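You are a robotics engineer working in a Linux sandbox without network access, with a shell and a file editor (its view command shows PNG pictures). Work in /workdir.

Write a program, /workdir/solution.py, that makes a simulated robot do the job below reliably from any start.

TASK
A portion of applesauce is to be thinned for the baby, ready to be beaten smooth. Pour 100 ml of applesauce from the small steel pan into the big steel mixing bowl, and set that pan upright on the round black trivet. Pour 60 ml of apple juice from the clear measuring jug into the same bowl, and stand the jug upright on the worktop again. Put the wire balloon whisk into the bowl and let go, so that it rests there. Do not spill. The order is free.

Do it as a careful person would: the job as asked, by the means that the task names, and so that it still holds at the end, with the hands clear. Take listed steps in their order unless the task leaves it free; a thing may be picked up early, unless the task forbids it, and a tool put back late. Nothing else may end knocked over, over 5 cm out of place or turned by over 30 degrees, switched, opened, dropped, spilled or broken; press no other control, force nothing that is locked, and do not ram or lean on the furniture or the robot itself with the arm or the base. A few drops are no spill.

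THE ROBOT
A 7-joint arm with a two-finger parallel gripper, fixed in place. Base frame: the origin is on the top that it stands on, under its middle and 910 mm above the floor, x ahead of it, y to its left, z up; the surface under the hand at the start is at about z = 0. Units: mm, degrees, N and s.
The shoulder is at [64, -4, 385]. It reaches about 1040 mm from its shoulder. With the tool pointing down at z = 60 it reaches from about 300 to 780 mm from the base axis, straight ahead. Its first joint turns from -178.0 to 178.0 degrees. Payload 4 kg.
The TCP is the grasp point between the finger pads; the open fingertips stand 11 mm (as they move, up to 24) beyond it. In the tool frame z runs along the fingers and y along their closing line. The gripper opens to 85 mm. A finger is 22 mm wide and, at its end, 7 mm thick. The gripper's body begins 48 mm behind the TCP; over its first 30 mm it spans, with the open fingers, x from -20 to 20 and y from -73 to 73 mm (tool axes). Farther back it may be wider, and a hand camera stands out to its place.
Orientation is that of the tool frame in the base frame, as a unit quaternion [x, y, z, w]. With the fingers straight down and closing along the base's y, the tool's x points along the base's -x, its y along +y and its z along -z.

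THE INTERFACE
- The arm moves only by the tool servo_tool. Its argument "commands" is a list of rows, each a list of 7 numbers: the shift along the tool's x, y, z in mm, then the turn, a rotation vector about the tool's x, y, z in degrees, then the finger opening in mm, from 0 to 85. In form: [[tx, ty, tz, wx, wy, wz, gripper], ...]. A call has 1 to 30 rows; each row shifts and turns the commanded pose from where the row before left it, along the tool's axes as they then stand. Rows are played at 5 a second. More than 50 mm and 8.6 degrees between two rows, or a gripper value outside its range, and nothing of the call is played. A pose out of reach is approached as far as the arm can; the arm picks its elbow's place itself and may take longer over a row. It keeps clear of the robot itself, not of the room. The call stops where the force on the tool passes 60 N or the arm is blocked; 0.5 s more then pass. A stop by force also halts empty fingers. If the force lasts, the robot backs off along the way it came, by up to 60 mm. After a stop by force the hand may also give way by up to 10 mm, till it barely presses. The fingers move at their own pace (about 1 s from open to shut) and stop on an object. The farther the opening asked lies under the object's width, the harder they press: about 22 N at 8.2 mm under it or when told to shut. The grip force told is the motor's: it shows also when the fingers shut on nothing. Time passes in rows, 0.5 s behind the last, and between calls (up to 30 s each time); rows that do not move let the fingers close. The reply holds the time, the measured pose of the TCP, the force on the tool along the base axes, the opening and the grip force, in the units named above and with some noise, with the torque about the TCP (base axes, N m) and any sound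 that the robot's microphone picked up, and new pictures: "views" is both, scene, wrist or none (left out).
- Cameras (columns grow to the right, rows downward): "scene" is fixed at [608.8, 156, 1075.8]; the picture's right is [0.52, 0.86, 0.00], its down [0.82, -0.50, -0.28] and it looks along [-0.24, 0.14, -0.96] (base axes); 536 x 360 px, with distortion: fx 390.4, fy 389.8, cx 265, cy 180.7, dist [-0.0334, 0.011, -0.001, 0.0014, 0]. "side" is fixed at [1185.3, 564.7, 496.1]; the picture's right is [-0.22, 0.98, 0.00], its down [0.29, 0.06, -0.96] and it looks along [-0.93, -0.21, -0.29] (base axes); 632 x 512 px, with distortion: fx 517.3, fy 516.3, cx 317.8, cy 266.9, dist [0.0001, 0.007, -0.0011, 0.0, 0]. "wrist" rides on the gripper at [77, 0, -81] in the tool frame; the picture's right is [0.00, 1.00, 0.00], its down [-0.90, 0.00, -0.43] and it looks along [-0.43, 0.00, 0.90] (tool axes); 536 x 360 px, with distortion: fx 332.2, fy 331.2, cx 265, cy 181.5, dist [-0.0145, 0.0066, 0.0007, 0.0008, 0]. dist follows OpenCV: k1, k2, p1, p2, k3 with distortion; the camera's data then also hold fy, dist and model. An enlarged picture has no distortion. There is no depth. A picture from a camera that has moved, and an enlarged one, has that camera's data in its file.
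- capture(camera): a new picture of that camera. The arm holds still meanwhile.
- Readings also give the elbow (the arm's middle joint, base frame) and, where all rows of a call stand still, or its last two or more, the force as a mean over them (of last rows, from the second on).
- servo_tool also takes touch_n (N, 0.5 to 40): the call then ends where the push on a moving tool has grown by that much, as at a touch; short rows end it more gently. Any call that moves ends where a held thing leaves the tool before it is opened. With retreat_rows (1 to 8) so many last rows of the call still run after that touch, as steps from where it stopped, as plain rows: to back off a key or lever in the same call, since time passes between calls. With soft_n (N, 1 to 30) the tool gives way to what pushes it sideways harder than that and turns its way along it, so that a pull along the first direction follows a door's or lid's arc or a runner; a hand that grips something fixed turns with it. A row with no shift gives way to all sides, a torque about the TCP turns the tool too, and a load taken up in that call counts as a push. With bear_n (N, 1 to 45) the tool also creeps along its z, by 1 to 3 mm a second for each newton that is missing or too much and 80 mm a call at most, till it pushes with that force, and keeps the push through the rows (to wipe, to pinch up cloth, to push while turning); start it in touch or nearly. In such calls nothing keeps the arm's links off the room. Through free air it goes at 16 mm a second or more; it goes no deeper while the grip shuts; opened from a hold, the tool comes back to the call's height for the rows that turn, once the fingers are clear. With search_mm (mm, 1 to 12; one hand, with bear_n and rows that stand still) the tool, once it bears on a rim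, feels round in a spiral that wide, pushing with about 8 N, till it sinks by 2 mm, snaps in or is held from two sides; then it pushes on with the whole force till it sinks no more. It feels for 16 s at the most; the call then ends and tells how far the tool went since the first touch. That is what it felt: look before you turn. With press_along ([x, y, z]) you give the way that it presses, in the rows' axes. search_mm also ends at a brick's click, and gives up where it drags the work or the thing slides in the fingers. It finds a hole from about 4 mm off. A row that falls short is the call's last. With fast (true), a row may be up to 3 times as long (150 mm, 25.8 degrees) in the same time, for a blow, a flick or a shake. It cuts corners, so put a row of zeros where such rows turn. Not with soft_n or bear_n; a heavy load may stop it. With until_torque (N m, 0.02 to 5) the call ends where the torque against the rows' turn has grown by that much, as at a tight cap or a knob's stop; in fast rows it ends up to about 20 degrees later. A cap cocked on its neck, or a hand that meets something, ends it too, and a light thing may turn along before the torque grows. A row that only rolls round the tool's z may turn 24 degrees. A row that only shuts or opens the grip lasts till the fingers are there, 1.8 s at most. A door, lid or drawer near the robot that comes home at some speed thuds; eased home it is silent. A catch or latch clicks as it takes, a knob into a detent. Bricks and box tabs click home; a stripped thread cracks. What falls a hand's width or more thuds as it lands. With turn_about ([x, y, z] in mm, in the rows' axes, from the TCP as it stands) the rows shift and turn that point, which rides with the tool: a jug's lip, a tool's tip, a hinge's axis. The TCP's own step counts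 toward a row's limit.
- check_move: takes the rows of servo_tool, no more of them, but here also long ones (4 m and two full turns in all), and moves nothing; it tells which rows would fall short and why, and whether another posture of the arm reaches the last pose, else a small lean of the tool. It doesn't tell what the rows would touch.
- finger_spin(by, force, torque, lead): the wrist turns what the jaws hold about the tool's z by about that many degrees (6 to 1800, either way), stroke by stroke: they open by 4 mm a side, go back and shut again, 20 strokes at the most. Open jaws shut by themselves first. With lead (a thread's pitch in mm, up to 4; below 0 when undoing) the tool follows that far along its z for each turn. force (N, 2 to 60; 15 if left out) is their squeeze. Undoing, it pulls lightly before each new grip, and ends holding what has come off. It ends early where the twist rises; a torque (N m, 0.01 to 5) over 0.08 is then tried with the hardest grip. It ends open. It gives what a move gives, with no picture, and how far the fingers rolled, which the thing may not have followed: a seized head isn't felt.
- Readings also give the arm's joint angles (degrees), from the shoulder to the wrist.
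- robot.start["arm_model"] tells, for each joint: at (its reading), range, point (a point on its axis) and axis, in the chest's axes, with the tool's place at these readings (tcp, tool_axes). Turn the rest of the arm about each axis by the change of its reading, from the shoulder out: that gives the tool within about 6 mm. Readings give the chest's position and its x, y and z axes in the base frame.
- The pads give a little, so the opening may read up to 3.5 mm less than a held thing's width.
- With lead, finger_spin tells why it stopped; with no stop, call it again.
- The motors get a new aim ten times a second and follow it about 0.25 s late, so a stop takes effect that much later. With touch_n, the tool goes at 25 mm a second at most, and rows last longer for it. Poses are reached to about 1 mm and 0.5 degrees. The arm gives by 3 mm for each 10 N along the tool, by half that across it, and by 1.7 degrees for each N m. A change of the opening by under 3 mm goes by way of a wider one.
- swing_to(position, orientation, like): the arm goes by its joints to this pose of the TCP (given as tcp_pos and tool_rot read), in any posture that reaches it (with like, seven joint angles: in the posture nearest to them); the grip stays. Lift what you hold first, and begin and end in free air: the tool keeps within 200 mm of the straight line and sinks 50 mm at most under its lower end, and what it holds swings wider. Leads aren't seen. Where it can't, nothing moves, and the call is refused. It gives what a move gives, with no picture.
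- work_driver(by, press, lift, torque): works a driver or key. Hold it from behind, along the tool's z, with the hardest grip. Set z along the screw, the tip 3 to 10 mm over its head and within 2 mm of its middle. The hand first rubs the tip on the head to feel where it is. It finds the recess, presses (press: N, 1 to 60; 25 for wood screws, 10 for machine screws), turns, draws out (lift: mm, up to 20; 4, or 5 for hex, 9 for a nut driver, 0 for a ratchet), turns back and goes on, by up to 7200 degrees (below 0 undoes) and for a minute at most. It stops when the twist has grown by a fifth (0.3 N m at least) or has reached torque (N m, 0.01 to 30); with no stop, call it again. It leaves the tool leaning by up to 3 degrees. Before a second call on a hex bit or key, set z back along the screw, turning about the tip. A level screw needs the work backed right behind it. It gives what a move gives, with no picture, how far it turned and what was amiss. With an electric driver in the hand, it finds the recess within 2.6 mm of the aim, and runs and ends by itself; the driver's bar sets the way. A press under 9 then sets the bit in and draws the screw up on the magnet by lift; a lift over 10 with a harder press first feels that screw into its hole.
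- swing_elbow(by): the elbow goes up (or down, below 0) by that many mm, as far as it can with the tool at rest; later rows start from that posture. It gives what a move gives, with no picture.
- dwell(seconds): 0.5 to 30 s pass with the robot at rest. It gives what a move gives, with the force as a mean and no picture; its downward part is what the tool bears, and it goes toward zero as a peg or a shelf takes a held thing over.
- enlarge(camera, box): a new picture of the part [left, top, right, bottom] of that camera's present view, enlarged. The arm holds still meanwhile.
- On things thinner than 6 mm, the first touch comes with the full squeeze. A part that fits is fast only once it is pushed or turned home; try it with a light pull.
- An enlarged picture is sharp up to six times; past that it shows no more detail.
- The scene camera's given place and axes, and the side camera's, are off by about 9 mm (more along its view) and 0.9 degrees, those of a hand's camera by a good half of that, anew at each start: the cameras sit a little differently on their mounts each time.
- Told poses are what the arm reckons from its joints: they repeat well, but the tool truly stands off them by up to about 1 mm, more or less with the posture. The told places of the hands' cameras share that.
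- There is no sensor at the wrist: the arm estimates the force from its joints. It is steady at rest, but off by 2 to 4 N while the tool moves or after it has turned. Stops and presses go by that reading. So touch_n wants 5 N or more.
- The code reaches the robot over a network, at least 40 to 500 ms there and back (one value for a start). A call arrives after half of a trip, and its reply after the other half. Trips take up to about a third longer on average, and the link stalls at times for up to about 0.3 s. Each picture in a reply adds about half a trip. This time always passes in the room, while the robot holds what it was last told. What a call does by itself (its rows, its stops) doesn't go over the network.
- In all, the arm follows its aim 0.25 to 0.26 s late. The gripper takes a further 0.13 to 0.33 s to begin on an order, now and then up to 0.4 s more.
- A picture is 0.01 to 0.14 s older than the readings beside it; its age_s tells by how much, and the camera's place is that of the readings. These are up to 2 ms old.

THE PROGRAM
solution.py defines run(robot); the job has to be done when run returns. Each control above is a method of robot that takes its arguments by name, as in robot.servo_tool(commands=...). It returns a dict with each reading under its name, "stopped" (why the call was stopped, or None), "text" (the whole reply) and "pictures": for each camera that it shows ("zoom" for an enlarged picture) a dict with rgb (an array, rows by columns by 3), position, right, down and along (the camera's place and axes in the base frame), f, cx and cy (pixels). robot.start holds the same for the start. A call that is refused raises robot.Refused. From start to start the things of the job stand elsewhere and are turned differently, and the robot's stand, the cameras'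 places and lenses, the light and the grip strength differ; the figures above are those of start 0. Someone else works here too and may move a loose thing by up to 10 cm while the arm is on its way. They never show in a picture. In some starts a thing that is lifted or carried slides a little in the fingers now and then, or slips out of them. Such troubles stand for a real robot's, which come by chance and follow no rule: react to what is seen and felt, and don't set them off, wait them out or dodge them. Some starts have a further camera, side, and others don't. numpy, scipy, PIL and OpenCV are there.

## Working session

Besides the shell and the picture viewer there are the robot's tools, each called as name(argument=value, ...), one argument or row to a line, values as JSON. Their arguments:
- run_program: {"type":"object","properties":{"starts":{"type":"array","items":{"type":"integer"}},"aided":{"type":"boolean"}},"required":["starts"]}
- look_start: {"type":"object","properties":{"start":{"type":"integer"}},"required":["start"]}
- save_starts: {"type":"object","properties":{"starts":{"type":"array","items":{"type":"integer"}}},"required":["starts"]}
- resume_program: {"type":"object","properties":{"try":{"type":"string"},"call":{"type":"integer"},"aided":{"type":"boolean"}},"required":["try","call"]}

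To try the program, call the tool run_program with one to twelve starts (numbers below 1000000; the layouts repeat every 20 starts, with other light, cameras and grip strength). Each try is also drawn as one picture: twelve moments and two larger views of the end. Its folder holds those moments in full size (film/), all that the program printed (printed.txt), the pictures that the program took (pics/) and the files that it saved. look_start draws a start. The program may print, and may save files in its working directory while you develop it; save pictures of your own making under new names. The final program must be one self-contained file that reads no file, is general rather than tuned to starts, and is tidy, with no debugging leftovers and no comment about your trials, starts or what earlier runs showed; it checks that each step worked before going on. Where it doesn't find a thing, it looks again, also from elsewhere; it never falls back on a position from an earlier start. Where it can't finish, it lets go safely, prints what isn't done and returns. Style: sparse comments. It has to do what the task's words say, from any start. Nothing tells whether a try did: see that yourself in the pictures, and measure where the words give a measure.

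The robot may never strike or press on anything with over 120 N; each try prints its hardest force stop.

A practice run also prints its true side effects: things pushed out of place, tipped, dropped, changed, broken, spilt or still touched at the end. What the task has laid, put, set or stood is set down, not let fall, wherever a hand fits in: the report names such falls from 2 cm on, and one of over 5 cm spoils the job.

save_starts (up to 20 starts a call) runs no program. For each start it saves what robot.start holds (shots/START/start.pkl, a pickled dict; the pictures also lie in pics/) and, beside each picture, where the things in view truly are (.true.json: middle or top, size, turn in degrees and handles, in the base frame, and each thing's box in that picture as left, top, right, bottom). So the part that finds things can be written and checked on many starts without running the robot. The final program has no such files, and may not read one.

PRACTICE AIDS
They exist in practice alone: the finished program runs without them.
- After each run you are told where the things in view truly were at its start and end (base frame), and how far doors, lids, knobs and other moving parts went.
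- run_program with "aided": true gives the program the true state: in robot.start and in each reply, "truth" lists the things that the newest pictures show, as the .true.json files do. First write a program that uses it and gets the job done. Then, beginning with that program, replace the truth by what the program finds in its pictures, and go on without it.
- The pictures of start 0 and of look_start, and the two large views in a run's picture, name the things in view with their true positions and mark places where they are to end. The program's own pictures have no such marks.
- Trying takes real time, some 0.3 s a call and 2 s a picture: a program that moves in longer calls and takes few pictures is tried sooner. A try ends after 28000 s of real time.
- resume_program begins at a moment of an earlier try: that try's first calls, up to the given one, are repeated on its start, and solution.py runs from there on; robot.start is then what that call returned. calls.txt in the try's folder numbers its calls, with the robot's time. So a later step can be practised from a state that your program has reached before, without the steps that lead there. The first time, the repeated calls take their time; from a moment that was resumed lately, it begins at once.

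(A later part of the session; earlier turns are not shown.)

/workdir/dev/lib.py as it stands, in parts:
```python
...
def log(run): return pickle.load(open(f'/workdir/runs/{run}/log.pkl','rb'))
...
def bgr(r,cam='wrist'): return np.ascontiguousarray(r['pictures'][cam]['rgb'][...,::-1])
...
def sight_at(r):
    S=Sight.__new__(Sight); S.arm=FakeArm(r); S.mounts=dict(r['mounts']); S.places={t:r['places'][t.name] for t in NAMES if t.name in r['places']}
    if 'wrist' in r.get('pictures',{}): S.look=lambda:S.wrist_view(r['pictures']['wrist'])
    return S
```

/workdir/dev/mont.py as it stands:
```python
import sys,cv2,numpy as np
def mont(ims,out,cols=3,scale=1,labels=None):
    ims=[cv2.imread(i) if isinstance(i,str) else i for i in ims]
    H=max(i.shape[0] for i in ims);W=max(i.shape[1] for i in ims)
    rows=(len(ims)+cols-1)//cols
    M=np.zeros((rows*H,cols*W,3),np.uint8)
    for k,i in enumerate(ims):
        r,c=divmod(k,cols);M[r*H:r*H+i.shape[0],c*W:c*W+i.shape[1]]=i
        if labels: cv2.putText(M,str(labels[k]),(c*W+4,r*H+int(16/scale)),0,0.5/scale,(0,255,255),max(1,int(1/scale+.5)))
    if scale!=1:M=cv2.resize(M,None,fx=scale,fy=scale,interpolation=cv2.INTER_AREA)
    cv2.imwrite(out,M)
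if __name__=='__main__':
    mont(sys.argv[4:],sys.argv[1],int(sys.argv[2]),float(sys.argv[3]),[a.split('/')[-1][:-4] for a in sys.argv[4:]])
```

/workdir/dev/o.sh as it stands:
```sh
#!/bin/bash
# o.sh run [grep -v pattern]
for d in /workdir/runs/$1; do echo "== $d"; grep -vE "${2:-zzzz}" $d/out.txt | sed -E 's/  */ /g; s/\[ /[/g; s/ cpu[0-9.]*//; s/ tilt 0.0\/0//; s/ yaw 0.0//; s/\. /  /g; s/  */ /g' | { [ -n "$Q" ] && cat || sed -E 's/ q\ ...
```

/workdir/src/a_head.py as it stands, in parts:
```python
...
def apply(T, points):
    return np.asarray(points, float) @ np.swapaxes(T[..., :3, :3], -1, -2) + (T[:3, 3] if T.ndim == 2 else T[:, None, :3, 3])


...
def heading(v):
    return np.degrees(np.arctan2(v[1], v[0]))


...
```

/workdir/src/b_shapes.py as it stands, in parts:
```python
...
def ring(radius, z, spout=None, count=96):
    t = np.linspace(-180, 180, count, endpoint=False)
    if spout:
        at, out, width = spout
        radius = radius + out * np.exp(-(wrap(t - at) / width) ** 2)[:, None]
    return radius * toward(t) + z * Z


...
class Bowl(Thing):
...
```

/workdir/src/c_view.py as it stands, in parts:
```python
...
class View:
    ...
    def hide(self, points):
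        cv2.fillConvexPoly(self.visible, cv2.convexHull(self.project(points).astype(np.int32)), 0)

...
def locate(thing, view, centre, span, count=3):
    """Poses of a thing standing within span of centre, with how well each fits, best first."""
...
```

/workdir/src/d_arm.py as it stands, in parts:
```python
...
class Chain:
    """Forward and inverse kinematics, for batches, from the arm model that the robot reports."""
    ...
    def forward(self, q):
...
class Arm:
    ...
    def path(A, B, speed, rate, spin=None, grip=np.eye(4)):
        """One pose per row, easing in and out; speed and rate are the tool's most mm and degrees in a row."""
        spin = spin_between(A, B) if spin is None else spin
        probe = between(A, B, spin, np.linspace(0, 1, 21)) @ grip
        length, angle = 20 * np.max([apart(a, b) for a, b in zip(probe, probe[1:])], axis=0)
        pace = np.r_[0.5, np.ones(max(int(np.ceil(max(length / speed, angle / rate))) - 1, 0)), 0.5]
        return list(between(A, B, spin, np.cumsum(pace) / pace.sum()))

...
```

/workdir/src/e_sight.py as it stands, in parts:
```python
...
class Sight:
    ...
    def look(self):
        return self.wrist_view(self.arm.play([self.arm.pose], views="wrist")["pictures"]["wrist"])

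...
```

```bash
cd /workdir; sh dev/o.sh '023_start1002' ' lid moved' | sed -n '22,120p' | cut -c1-190; cd dev; python3 - <<'E'
from lib import *
L=log('023_start1002')
for w,r in L[80:102]:
    t=[t for t in r.get('truth',[]) if t['name']=='measuring jug']
    print(r['n'],r.get('time'),w[-45:],r['call'],len(r['args'].get('commands',[])),r.get('tcp_pos'),r.get('finger_gap'),r.get('grip_force'),r.get('ft_force'),(r.get('stopped') or '')[:200],t and (t[0]['centre'],t[0]['tilt']))
E
```

```text
 #47 t111 let_go
 #50 t123 find pan err [-0.6 0.2 -0 ] yaw -0.4
 #52 t127 watch trivet 0.0 err [0.2 1.2 0 ]
 #54 t130 find mixing bowl err [0.9 0.4 0 ]
 #58 t142 find jug err [-0.4 1.3 0 ]
 #61 t149 recheck jug err [-0.7 1.4 0 ] yaw 0.6
 #63 t152 recheck jug err [-0.9 1.5 0 ] yaw 0.2
 !! #65 t157 measuring jug moved [407 702 73.] -22.0 -> [405 706 74.] -18.0 tilt 2
 #65 t157 take jug pitch 70 err [1.1 -2.5 -1 ] yaw -3.8 tilt 0.0/2 gap 5.5 F 26.6
 #71 t170 let_go
 #76 t188 find jug err [0.6 1 0 ] yaw 1.5
 #79 t194 recheck jug err [0.1 2 0 ]
 #81 t197 recheck jug err [-0.8 2.6 0 ] yaw -0.1
 #83 t203 take jug pitch 72 err [-0.8 2.6 0 ] yaw -0.1 gap 21.2 F 27.3
 #85 t206 fit_held [-0.] err [0.2 1.4 -0.1] yaw -0.0 tilt 0.2/0 gap 21.2
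 #86 t209 apple_juice>take_jug>lift>move: stopped in row 11: the held thing left the tool; the commanded pose is now the measured one [] F[-1.4, 0.1, 2.6]
 !! #87 t210 measuring jug moved [395 570 76.] -11.0 -> [396 572 73.] -10.0 tilt 0
apple_juice: the jug slipped out of the fingers
 #90 t217 find mixing bowl err [0.4 0.4 0 ]
 #96 t231 find jug err [0.6 0.6 0 ] yaw 1.3
 #99 t239 recheck jug err [0.6 0.3 0 ] yaw -0.0
 #101 t242 recheck jug err [0.6 0.2 0 ] yaw -0.3
 !! #103 t248 measuring jug moved [396 572 73.] -10.0 -> [394 576 73.] -16.0 tilt 1
 #103 t248 take jug pitch 70 err [2.6 -3.8 0 ] yaw 5.7 tilt 0.0/1 gap 6.1 F 27.3
 #109 t260 let_go
 #114 t275 find jug err [0.4 1.2 0 ] yaw 1.3
 #117 t282 recheck jug err [-0.1 2.3 0 ] yaw -0.3
 #119 t286 recheck jug err [-0.4 2.3 0 ] yaw -0.8
 #121 t292 take jug pitch 72 err [-0.4 2.3 0 ] yaw 0.2 gap 21.2 F 27.6
 #123 t295 fit_held [-2.] err [-0.1 0.9 0.4] yaw 0.2 tilt 0.5/0 gap 21.2
 #125 t301 bring_to_bowl -40
 #126 t302 fit_held [-0.] err [-0.1 0 -0.3] tilt 0.1/0 gap 21.2
 #128 t303 watch mixing bowl 0.0 err [1.4 1.4 0 ]
 #130 t308 fit_held [-2.2] err [0.6 0.4 -0 ] yaw -0.3 tilt 37.3/37 gap 21.2
 #133 t314 fit_held [-4.1] err [0.5 0.6 0.1] yaw -0.4 tilt 51.2/51 gap 21.2
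 #133 t314 measure_juice before 133.4 left 133.4 lead -2.50
 #138 t329 fit_held [0.2] err [-0.3 0.6 0.7] yaw -0.0 tilt 52.1/52 gap 21.2
 #138 t329 measure_juice before 133.4 left 89.8 lead -2.50
apple juice in the bowl: 44 ml
 #143 t344 fit_held [1.] err [0.6 1.1 0.7] yaw -0.3 tilt 52.2/52 gap 21.2
 #143 t344 measure_juice before 133.4 left 77.0 lead -2.52
apple juice in the bowl: 56 ml
 #145 t349 fit_held [0.1] err [0.2 0.3 0.3] yaw -0.2 tilt 0.5/0 gap 21.2
 #147 t356 fit_held [6.6] err [-0.3 1 -5.2] yaw -0.6 tilt 1.0/0 gap 21.2
 #151 t366 let_go
 #156 t379 find jug err [0.6 0.9 0 ] yaw 1.5
 #158 t384 find mixing bowl err [0.9 0.8 0 ]
 #158 t384 whisk_rests False
 #160 t390 find whisk err [-0.7 -7.6 0 ]
 #163 t397 recheck whisk err [-0.7 -7.6 0 ]
 !! #164 t400 whisk moved [510 420 27.] -90.0 -> [461 387 14.] -93.0 tilt 171
whisk: the whisk is no longer where it was
 #170 t413 find mixing bowl err [0.9 0.6 0 ]
 #170 t413 whisk_rests False
 #174 t424 find whisk err [2.3 -2.6 13 ] yaw -3.0 tilt 0.0/172
whisk: the arm finds no clear way
 #176 t431 find mixing bowl err [0.8 0.7 0 ]
 #176 t431 whisk_rests False
 #178 t437 find whisk err [2.3 -6.6 13 ] yaw -1.0 tilt 0.0/172
whisk: the arm finds no clear way
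 #180 t444 find mixing bowl err [0.8 0.7 0 ]
 #180 t444 whisk_rests False
 #182 t450 find whisk err [2.3 -2.6 13 ] yaw -3.0 tilt 0.0/172
whisk: the arm finds no clear way
 #184 t457 find mixing bowl err [0.9 0.8 0 ]
 #184 t457 whisk_rests False
 #189 t472 find whisk err [1.6 -6 13 ] yaw -1.0 tilt 0.0/172
whisk: the arm finds no clear way
 #191 t482 find mixing bowl err [-0.2 0.5 0 ]
 #191 t482 whisk_rests False
 #203 t522 find whisk err [1.6 -1.3 13 ] yaw -3.0 tilt 0.0/172
whisk: the arm finds no clear way
 #205 t527 find mixing bowl err [-0 1 0.]
 #205 t527 whisk_rests False
 #232 t628 whisk>find>home_in>look_at>aim>swing: the force on the tool passed its limit at 60 N (the readings are from after the stop); the commanded pose is now the measured one ['the forea
 #233 t629 whisk>find>guesses>aim>swing: the force on the tool passed its limit at 60 N (the readings are from after the stop); the commanded pose is now the measured one ['the forearm leant
whisk: the whisk was not found
Not done: resting the whisk in the bowl
end 233 629.1
80 196.6 apple_juice>take_jug>take>move servo_tool 6 [387.1, 535.7, 177.5] 48.4 0.0 [1.4, 2.0, -1.3]  ([365.0, 608.0, 73.0], 0)
81 197.4 apple_juice>take_jug>take>recheck>look servo_tool 1 [387.2, 535.5, 177.4] 48.4 0.2 [1.5, 2.1, -0.6]  ([365.0, 608.0, 73.0], 0)
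82 201.0 apple_juice>take_jug>take>move servo_tool 7 [380.9, 552.7, 124.8] 48.4 0.1 [-1.2, 0.0, 0.7]  ([365.0, 608.0, 73.0], 0)
83 203.0 apple_juice>take_jug>take>fingers servo_tool 3 [381.0, 552.2, 124.6] 21.2 27.3 [-2.5, 0.8, 0.2]  ([365.0, 608.0, 73.0], 0)
84 204.6 apple_juice>take_jug>lift>move servo_tool 5 [380.5, 552.4, 154.8] 21.2 27.5 [-0.7, -0.1, -1.0]  ([364.0, 608.0, 103.0], 0)
85 205.6 _juice>take_jug>lift>check_hold>held_jug>look servo_tool 1 [380.5, 552.3, 154.5] 21.2 28.4 [-1.8, 0.8, -2.1]  ([364.0, 608.0, 103.0], 0)
86 208.7 apple_juice>take_jug>lift>move servo_tool 12 [381.0, 553.7, 272.5] 0.0 22.6 [-1.4, 0.1, 2.6] stopped in row 11: the held thing left the tool; the commanded pose is now the measured one ([395.0, 570.0, 76.0], 3)
87 209.9 apple_juice>take_jug>lift>move>feel_hold servo_tool 3 [380.7, 552.1, 274.4] 29.9 0.0 [-1.3, 0.3, 1.5]  ([396.0, 572.0, 73.0], 0)
88 214.1 apple_juice>find>home_in>look_at>aim>swing swing_to 0 [330.9, 358.5, 422.4] 29.9 0.0 [-1.1, 3.3, 1.0]  ([396.0, 572.0, 73.0], 0)
89 216.1 apple_juice>find>home_in>look_at>aim>fingers servo_tool 3 [330.9, 358.6, 422.2] 85.3 0.1 [-1.8, 3.5, 1.5]  ([396.0, 572.0, 73.0], 0)
90 216.9 apple_juice>find>home_in>look_at>look servo_tool 1 [330.9, 358.6, 422.2] 85.3 0.2 [-1.3, 3.7, 1.1]  ([396.0, 572.0, 73.0], 0)
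91 219.8 juice>take_jug>find>home_in>look_at>aim>swing swing_to 0 [252.6, 504.5, 358.8] 85.3 0.0 [0.2, 4.4, 2.3]  ([396.0, 572.0, 73.0], 0)
92 220.6 pple_juice>take_jug>find>home_in>look_at>look servo_tool 1 [253.0, 504.3, 358.8] 85.3 0.0 [0.8, 4.4, 1.1]  ([396.0, 572.0, 73.0], 0)
93 223.8 juice>take_jug>find>home_in>look_at>aim>swing swing_to 0 [275.6, 469.7, 358.8] 85.3 0.0 [-0.7, 2.8, 0.3]  ([396.0, 572.0, 73.0], 0)
94 224.6 pple_juice>take_jug>find>home_in>look_at>look servo_tool 1 [275.5, 469.9, 358.5] 85.3 0.0 [-0.8, 3.4, -0.2]  ([396.0, 572.0, 73.0], 0)
95 230.2 apple_juice>take_jug>find>home_in>aim>swing swing_to 0 [408.5, 551.0, 302.5] 85.3 0.0 [-0.9, 3.1, -0.1]  ([396.0, 572.0, 73.0], 0)
96 231.1 apple_juice>take_jug>find>home_in>look servo_tool 1 [408.4, 551.0, 302.9] 85.3 0.2 [-1.3, 2.1, 0.0]  ([396.0, 572.0, 73.0], 0)
97 235.9 _juice>take_jug><genexpr>>turn_jug>take>swing swing_to 0 [443.7, 461.6, 269.8] 85.3 0.0 [-1.5, 0.0, 0.4]  ([396.0, 572.0, 73.0], 0)
98 238.0 juice>take_jug><genexpr>>turn_jug>take>travel servo_tool 7 [446.4, 572.4, 218.8] 85.3 0.0 [-0.9, 1.1, 0.9]  ([396.0, 572.0, 73.0], 0)
99 238.8 take_jug><genexpr>>turn_jug>take>recheck>look servo_tool 1 [446.3, 572.3, 218.9] 85.3 0.0 [-0.5, 1.6, 1.5]  ([396.0, 572.0, 73.0], 0)
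100 241.3 e_juice>take_jug><genexpr>>turn_jug>take>move servo_tool 6 [440.7, 581.8, 184.8] 36.8 0.0 [-1.9, 1.6, 1.1]  ([396.0, 572.0, 73.0], 0)
101 242.1 take_jug><genexpr>>turn_jug>take>recheck>look servo_tool 1 [441.0, 581.7, 185.2] 36.8 0.1 [-1.6, 0.2, -1.1]  ([396.0, 572.0, 73.0], 0)
```

```bash
cd /workdir/dev; python3 - <<'E'
from lib import *
L=log('023_start1002')
for w,r in L[205:]:
    print(r['n'],r.get('time'),w[-45:],r.get('tcp_pos'),r['args'].get('position') and np.round(r['args']['position']),r.get('joint angles'),r['args'].get('like') and np.round(r['args']['like']))
print(L[232][1]['text'][:900])
ims=[bgr(L[n][1]) for n in (166,174,178,207)]
for w,r in L[205:]:
    if 'scene' in r.get('pictures',{}): ims.append(bgr(r,'scene'))
ims=ims[:6]
cv2.imwrite('/tmp/m.png',np.vstack([np.hstack(ims[:3]),np.hstack(ims[3:6])]))
E
ls
```

```text
205 527.2 whisk>whisk_rests>find>home_in>look_at>look [271.8, 393.1, 422.6] None [81.4, 24.1, 6.2, 78.1, 21.0, 87.3, -121.8] None
206 531.8 whisk>find>home_in>look_at>aim>swing [501.2, 403.1, 261.4] [501. 403. 262.] [51.7, 50.1, 6.6, 57.2, 8.1, 78.3, -78.4] [ 52.  50.   6.  57.   8.  78. -79.]
207 532.7 whisk>find>home_in>look_at>look [500.9, 403.3, 261.7] None [51.7, 50.0, 6.6, 57.3, 8.2, 78.2, -78.4] None
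208 None whisk>find>guesses>overview None None None None
209 543.6 whisk>find>home_in>look_at>aim>swing [711.6, -195.0, 261.7] [ 712. -194.  262.] [-23.9, 51.3, -6.1, 55.0, -6.0, 64.7, 15.8] [-23.  51.  -5.  55.  -7.  65.  16.]
210 544.4 whisk>find>home_in>look_at>look [711.6, -194.6, 261.5] None [-23.9, 51.3, -6.1, 55.0, -6.0, 64.7, 15.8] None
211 548.0 whisk>find>home_in>look_at>aim>swing [585.9, -287.6, 262.2] [ 587. -288.  262.] [-37.1, 40.1, -5.0, 77.6, -9.2, 53.6, 19.4] [-37.  40.  -6.  77.  -8.  53.  18.]
212 548.8 whisk>find>home_in>look_at>look [586.3, -288.0, 261.7] None [-37.0, 40.2, -4.9, 77.3, -9.1, 53.8, 19.4] None
213 558.9 whisk>find>guesses>aim>swing [359.7, 349.2, 477.6] [360. 349. 478.] [70.3, 18.0, 5.0, 77.7, 25.5, 85.2, -126.4] [  72.   18.    8.   78.   25.   84. -126.]
214 559.7 whisk>find>guesses>look [359.9, 349.1, 477.4] None [70.3, 18.0, 5.0, 77.7, 25.4, 85.2, -126.3] None
215 None whisk>find>guesses>overview None None None None
216 567.1 whisk>find>home_in>look_at>aim>swing [506.4, 386.4, 261.2] [506. 386. 262.] [48.5, 52.3, 5.5, 52.5, 6.6, 84.4, -95.7] [ 48.  52.   5.  53.   7.  84. -96.]
217 568.0 whisk>find>home_in>look_at>look [505.9, 386.7, 261.7] None [48.5, 52.2, 5.5, 52.7, 6.6, 84.3, -95.7] None
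218 574.1 whisk>find>home_in>look_at>aim>swing [558.1, -284.5, 261.7] [ 558. -284.  262.] [-29.9, 34.0, 1.0, 89.1, -2.7, 43.0, -26.9] [-31.  34.  -1.  89.  -1.  43. -28.]
219 574.9 whisk>find>home_in>look_at>look [558.3, -284.2, 261.4] None [-29.8, 34.0, 1.1, 89.1, -2.7, 43.0, -27.0] None
220 582.8 whisk>find>guesses>aim>swing [519.1, 34.0, 478.0] [519.  34. 478.] [27.4, 17.8, 8.2, 77.9, 24.4, 84.6, -125.4] [  27.   18.    8.   78.   25.   84. -126.]
221 583.6 whisk>find>guesses>look [519.0, 33.9, 477.7] None [27.4, 17.8, 8.2, 77.9, 24.4, 84.6, -125.4] None
222 None whisk>find>guesses>overview None None None None
223 592.7 whisk>find>home_in>look_at>aim>swing [495.2, 413.0, 261.5] [495. 413. 262.] [54.1, 47.0, 7.2, 63.7, 9.6, 70.8, -62.3] [ 54.  47.   7.  64.   9.  71. -62.]
224 593.5 whisk>find>home_in>look_at>look [495.1, 412.7, 261.6] None [54.0, 46.9, 7.2, 63.8, 9.6, 70.8, -62.4] None
225 599.9 whisk>find>guesses>aim>swing [169.9, 471.9, 483.6] [170. 472. 484.] [88.4, 25.4, 4.8, 61.2, 12.3, 96.0, -129.7] [  88.   25.    5.   61.   12.   96. -130.]
226 600.7 whisk>find>guesses>look [169.8, 471.9, 483.8] None [88.4, 25.4, 4.8, 61.2, 12.3, 96.0, -129.6] None
227 611.7 whisk>find>home_in>look_at>aim>swing [99.1, 757.5, 261.3] [ 99. 757. 261.] [88.6, 62.3, 0.5, 30.9, 3.3, 73.3, 18.4] [89. 62.  3. 32.  1. 73. 19.]
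228 612.5 whisk>find>home_in>look_at>look [99.1, 757.4, 261.5] None [88.6, 62.3, 0.5, 31.0, 3.3, 73.3, 18.3] None
229 None whisk>find>guesses>overview None None None None
230 621.5 whisk>find>home_in>look_at>aim>swing [536.1, 326.4, 246.6] [537. 326. 247.] [8.7, 54.0, -16.6, 65.3, -23.7, 74.5, 94.5] [  9.  54. -16.  65. -24.  75.  95.]
231 622.3 whisk>find>home_in>look_at>look [536.2, 326.6, 246.6] None [8.7, 54.0, -16.6, 65.2, -23.7, 74.5, 94.4] None
232 627.8 whisk>find>home_in>look_at>aim>swing [583.8, -279.1, 248.2] [ 551. -338.  247.] [-52.2, 57.3, -15.9, 57.6, -23.1, 79.8, 94.7] [-58.  57. -15.  57. -23.  80.  95.]
233 629.1 whisk>find>guesses>aim>swing [575.1, -282.6, 259.7] [ 389. -320.  477.] [-53.1, 55.4, -16.3, 59.1, -22.6, 79.7, 96.4] [-68.  18.  -9.  78. -25.  84. 126.]
time: 627.8
tcp_pos: [583.8, -279.1, 248.2]
tool_rot: [0.87, 0.368, 0.239, -0.223]
ft_force: [0.5, -1.1, 3.0]
torque: [-0.2, 0.38, -0.05]
finger_gap: 85.3
grip_force: 0.0
joint angles: [-52.2, 57.3, -15.9, 57.6, -23.1, 79.8, 94.7]
elbow: [271.9, -282.0, 614.0]
the forearm leant on something, up to 26 N
chest position: [0.1, 0.2, 384.6]
chest axes: [[1.0, -0.0001, 0.0001], [0.0001, 1.0, -0.0001], [-0.0001, 0.0001, 1.0]]
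stops so far: 1, the hardest at 60 N
stopped: the force on the tool passed its limit at 60 N (the readings are from after the stop); the commanded pose is now the measured one
all.sh
base.py
e1.py
e2.py
e40.py
e41.py
e42.py
ed.py
g1.py
g2.py
g3.py
kin.py
lib.py
lib0.py
look.py
mont.py
mount4.npy
mounts.pkl
o.sh
off.py
p1.py
show.py
sim.py
slides.py
t1.py
t10.py
t11.py
t12.py
t13.py
t14.py
t15.py
t16.py
t17.py
t18.py
t19.py
t2.py
t20.py
t21.py
t22.py
t23.py
t24.py
t25.py
t26.py
t27.py
t28.py
t29.py
t3.py
t30.py
t31.py
t32.py
t33.py
t34.py
t35.py
t36.py
t4.py
t5.py
t6.py
t7.py
t8.py
t9.py
tr.py
view.py
x_cal.py
x_cal2.py
x_cal3.pyTraceback (most recent call last):
  File "<stdin>", line 6, in <module>
  File "/workdir/dev/lib.py", line 31, in bgr
    def bgr(r,cam='wrist'): return np.ascontiguousarray(r['pictures'][cam]['rgb'][...,::-1])
                                                        ~~~~~~~~~~~~~^^^^^
KeyError: 'wrist'
```

View /tmp/m.png

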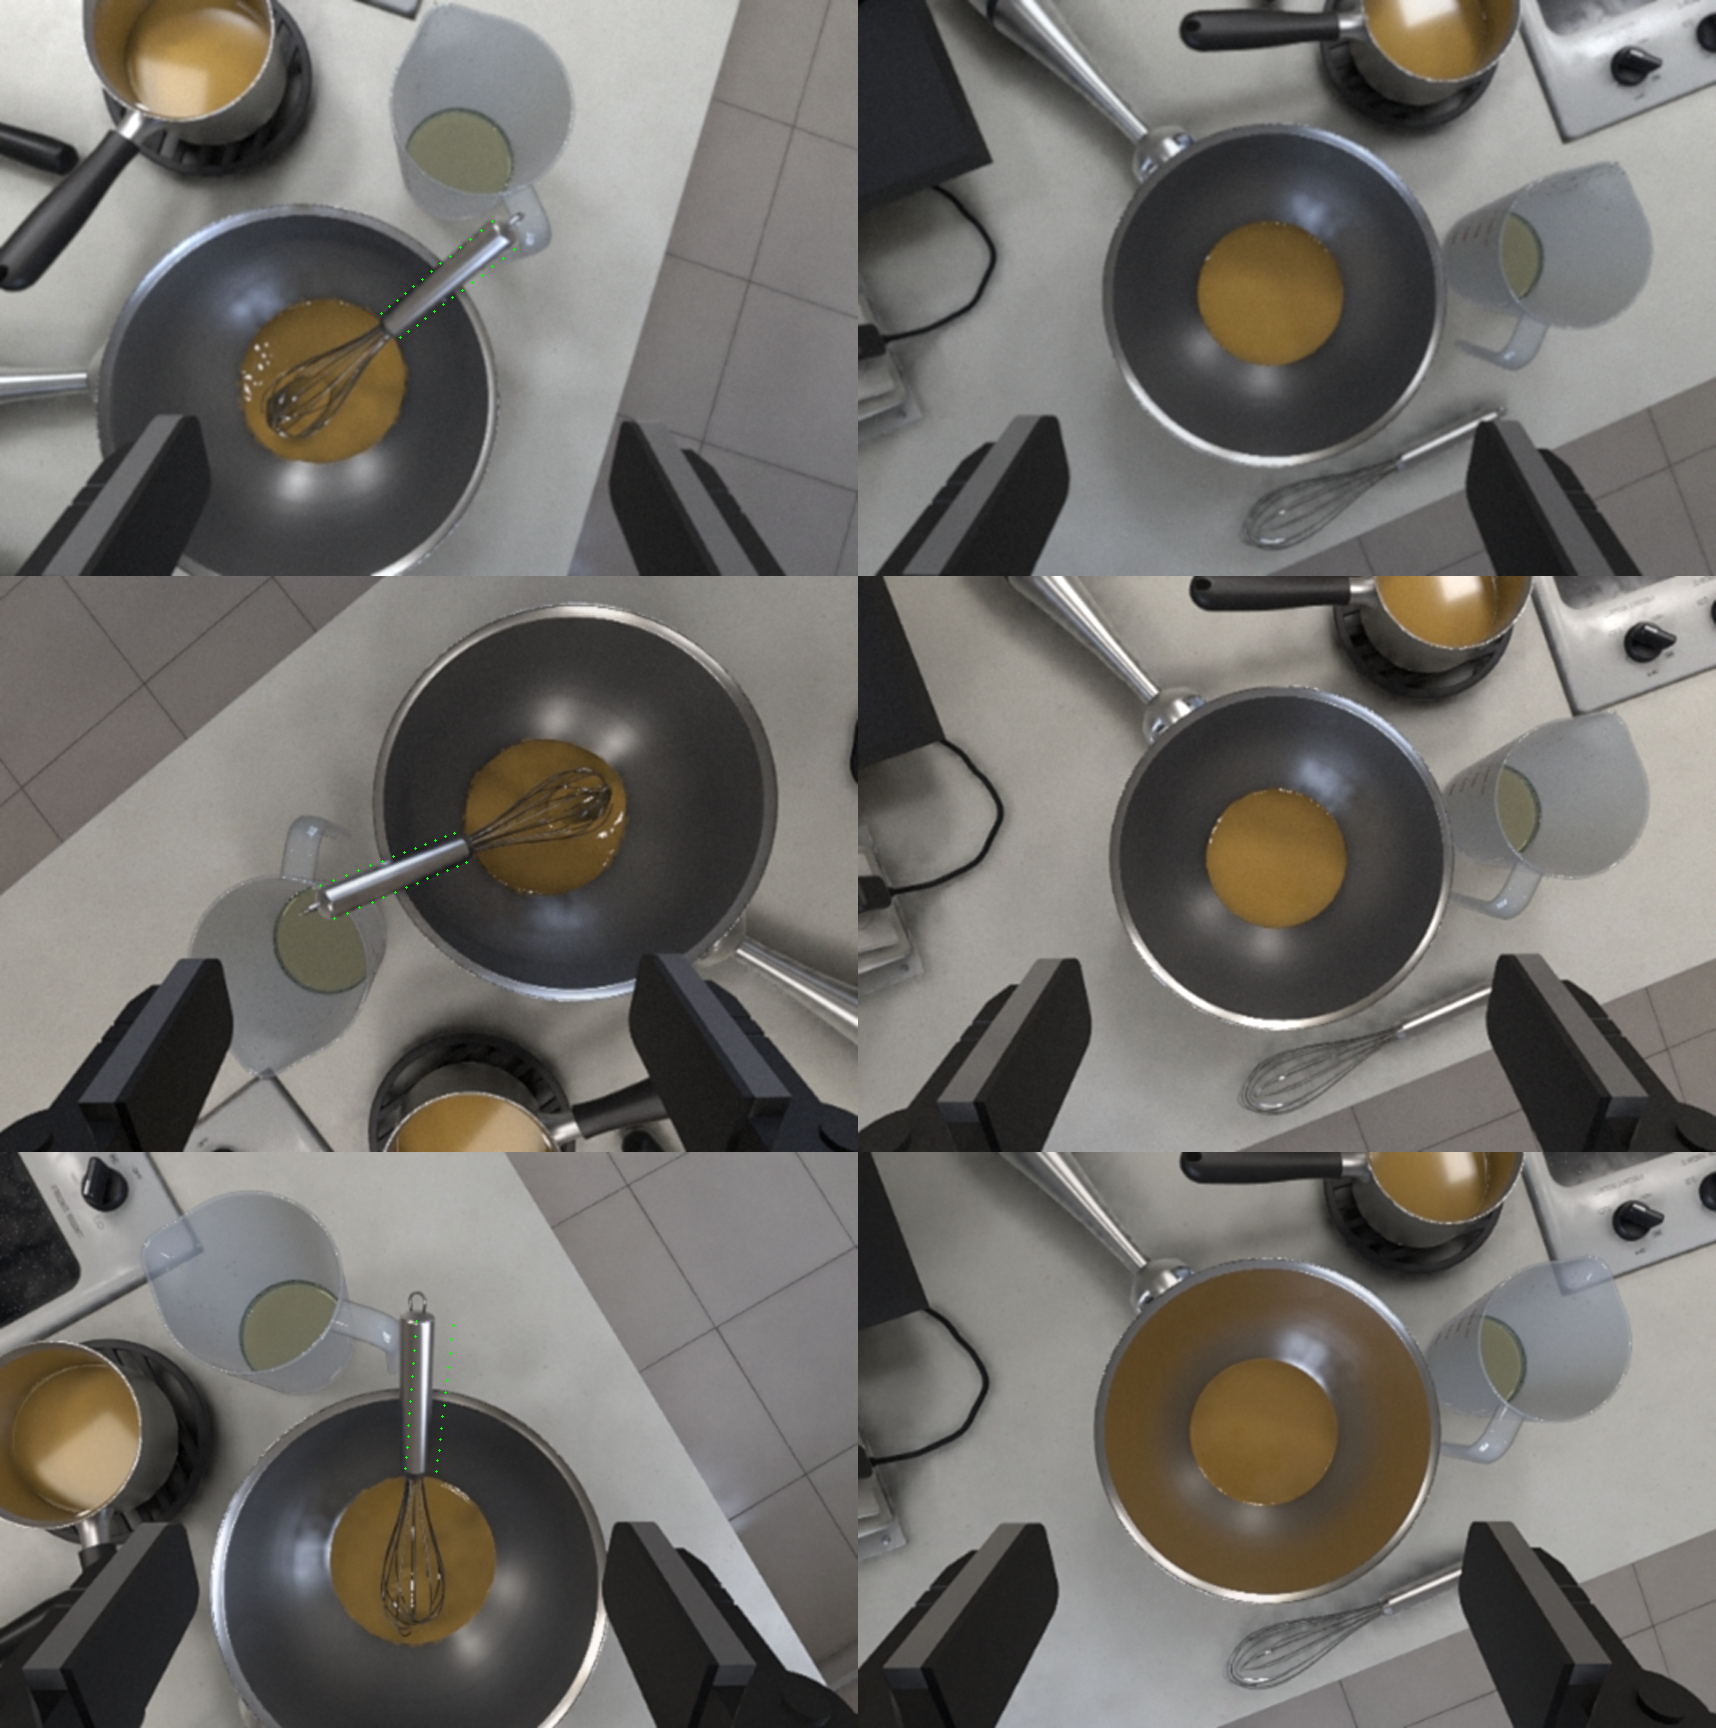

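```bash
cd /workdir/dev; python3 - <<'E'
from lib import *
L=log('023_start1002')
ims=[bgr(L[n][1]) for n in (164,174,207,217,210)]
for w,r in L[205:]:
    if 'scene' in r.get('pictures',{}): ims.append(bgr(r,'scene'))
ims=ims[:6]
cv2.imwrite('/tmp/m2.png',np.vstack([np.hstack(ims[:3]),np.hstack(ims[3:6])]))
for n in (174,178,182,186,189,193,203,207,217,224,231):
    r=L[n][1]
    if 'wrist' not in r.get('pictures',{}): continue
    S=sight_at(r); v=S.look(); v.hide(apply(S.places[Bowl], ring(Bowl.radius + 8, Bowl.height)))
    print(n,[(T[:2,3],round(heading(T[:,0])),round(f,2)) for T,f in locate(Whisk,v,np.array([461,387,0.]),150)])
E
```

```text
Traceback (most recent call last):
  File "<stdin>", line 3, in <module>
  File "/workdir/dev/lib.py", line 31, in bgr
    def bgr(r,cam='wrist'): return np.ascontiguousarray(r['pictures'][cam]['rgb'][...,::-1])
                                                        ~~~~~~~~~~~~~^^^^^
KeyError: 'wrist'
```

View /tmp/m2.png

```text
The path /tmp/m2.png does not exist. Please provide a valid path.
```

```bash
cd /workdir/dev; python3 - <<'E'
from lib import *
L=log('023_start1002')
ims=[bgr(L[n][1]) for n in (165,174,207,217,210)]
for w,r in L[205:]:
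    if 'scene' in r.get('pictures',{}): ims.append(bgr(r,'scene'))
ims=ims[:6]
cv2.imwrite('/tmp/m2.png',np.vstack([np.hstack(ims[:3]),np.hstack(ims[3:6])]))
for n in (174,178,182,186,189,193,203,207,217,224,231):
    r=L[n][1]
    if 'wrist' not in r.get('pictures',{}): continue
    S=sight_at(r); v=S.look(); v.hide(apply(S.places[Bowl], ring(Bowl.radius + 8, Bowl.height)))
    print(n,[(T[:2,3],round(heading(T[:,0])),round(f,2)) for T,f in locate(Whisk,v,np.array([461,387,0.]),150)])
E
```

```text
174 [(array([463., 385.]), -96, np.float64(0.85)), (array([571., 411.]), 90, np.float64(0.26)), (array([373., 245.]), 24, np.float64(0.24))]
178 [(array([463., 381.]), -94, np.float64(0.83)), (array([569., 415.]), 92, np.float64(0.27)), (array([375., 245.]), 24, np.float64(0.25))]
182 [(array([463., 385.]), -96, np.float64(0.8)), (array([393., 283.]), 42, np.float64(0.3)), (array([375., 247.]), 24, np.float64(0.22))]
186 [(array([463., 381.]), -94, np.float64(0.77)), (array([569., 413.]), 92, np.float64(0.27)), (array([377., 247.]), 24, np.float64(0.24))]
189 [(array([463., 381.]), -94, np.float64(0.82)), (array([379., 517.]), -30, np.float64(0.49)), (array([573., 245.]), -84, np.float64(0.44))]
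193 [(array([463., 383.]), -94, np.float64(0.75)), (array([543., 501.]), 180, np.float64(0.37)), (array([565., 481.]), 96, np.float64(0.35))]
203 [(array([463., 387.]), -96, np.float64(0.79)), (array([333., 537.]), 24, np.float64(0.33)), (array([413., 467.]), 84, np.float64(0.26))]
207 [(array([463., 385.]), -94, np.float64(0.69)), (array([565., 479.]), 96, np.float64(0.34)), (array([571., 371.]), -92, np.float64(0.07))]
217 [(array([463., 385.]), -96, np.float64(0.78)), (array([411., 467.]), 86, np.float64(0.28)), (array([567., 531.]), -96, np.float64(0.17))]
224 [(array([463., 381.]), -94, np.float64(0.76)), (array([573., 237.]), -84, np.float64(0.43)), (array([451., 537.]), -70, np.float64(0.31))]
231 [(array([465., 387.]), -94, np.float64(0.61)), (array([567., 481.]), 96, np.float64(0.38)), (array([573., 385.]), -84, np.float64(0.24))]
```

View /tmp/m2.png

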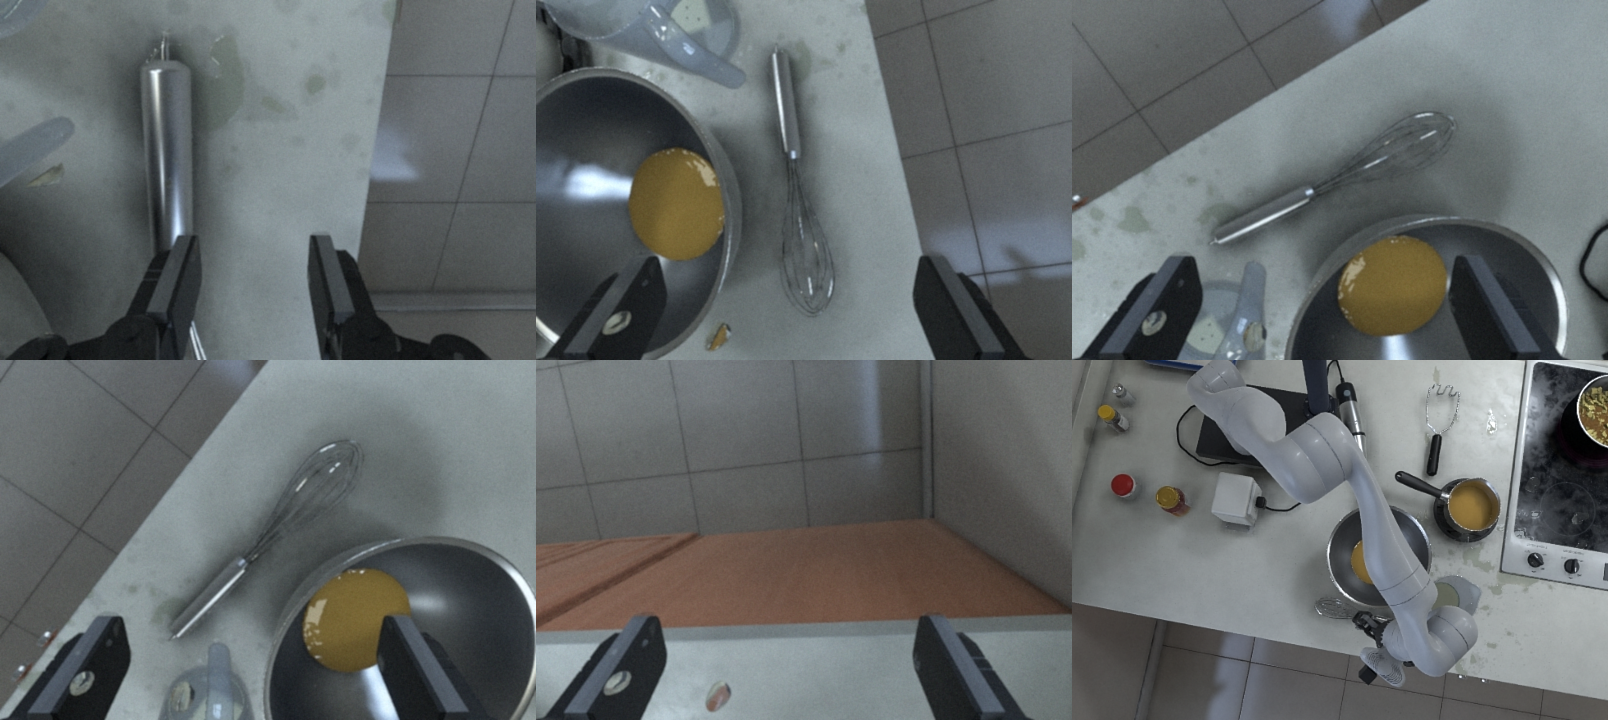

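```bash
cd /workdir/dev; cat > t37.py <<'E'
from sim import *
L=log('023_start1002'); st=L[0][1]; ch=Chain(st)
print(ch.forward(np.array([L[232][1]['joint angles']],float))[2][0])
print([t for t in st['truth'] if 'worktop' in t['name']])
import os,re
for d in sorted(glob.glob('/workdir/runs/0*')):
    if os.path.exists(d+'/out.txt'):
        for l in open(d+'/out.txt'):
            m=re.match(r'\s*!! (#\d+) t\d+ (whisk|milk pan|measuring jug|trivet|steel mixing bowl) moved \[(.*?)\] (\S+) -> \[(.*?)\] (\S+) tilt (\S+)',l)
            if m:
                a,b=[np.array(m[k].split(),float) for k in (3,5)]
                if np.linalg.norm(a-b)>15: print(os.path.basename(d),m[1],m[2],a,m[4],b,m[6],m[7])
E
python3 t37.py
```

```text
[[  60.1     0.2   256.3 ]
 [  55.92   -3.08  384.6 ]
 [ 159.31 -146.92  498.26]
 [ 272.06 -282.31  613.44]
 [ 428.15 -394.78  532.82]
 [ 505.38 -454.13  491.23]
 [ 547.76 -359.65  359.69]]
[{'name': 'main worktop', 'top': [110.0, 114.0, 0.0], 'size': [1220.0, 920.0], 'yaw': -90.0}]
010_start0 #132 whisk [510. 420.  27.] -90.0 [467. 442.  18.] -102.0 106
010_start0 #133 whisk [467. 442.  18.] -102.0 [447. 450.  14.] -91.0 171
010_start4 #163 measuring jug [315. 582.  73.] -37.0 [334. 599.  73.] -18.0 1
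010_start4 #197 whisk [510. 420.  27.] -90.0 [468. 369.  27.] -91.0 0
010_start4 #198 whisk [468. 369.  27.] -91.0 [456. 353.  27.] -91.0 0
011_start7 #101 measuring jug [275. 619.  84.] -143.0 [254. 627.  62.] -170.0 86
021_start120 #180 whisk [510. 420.  27.] -90.0 [510. 357.  27.] -90.0 0
021_start126 #129 whisk [510. 420.  27.] -90.0 [513. 440.  27.] -90.0 0
021_start126 #130 whisk [513. 440.  27.] -90.0 [521. 502.  27.] -90.0 0
023_start1002 #164 whisk [510. 420.  27.] -90.0 [461. 387.  14.] -93.0 171
023_start1011 #136 whisk [536. 391.  27.] -86.0 [493. 431.  27.] -87.0 0
023_start1011 #137 whisk [493. 431.  27.] -87.0 [466. 458.  27.] -87.0 0
```

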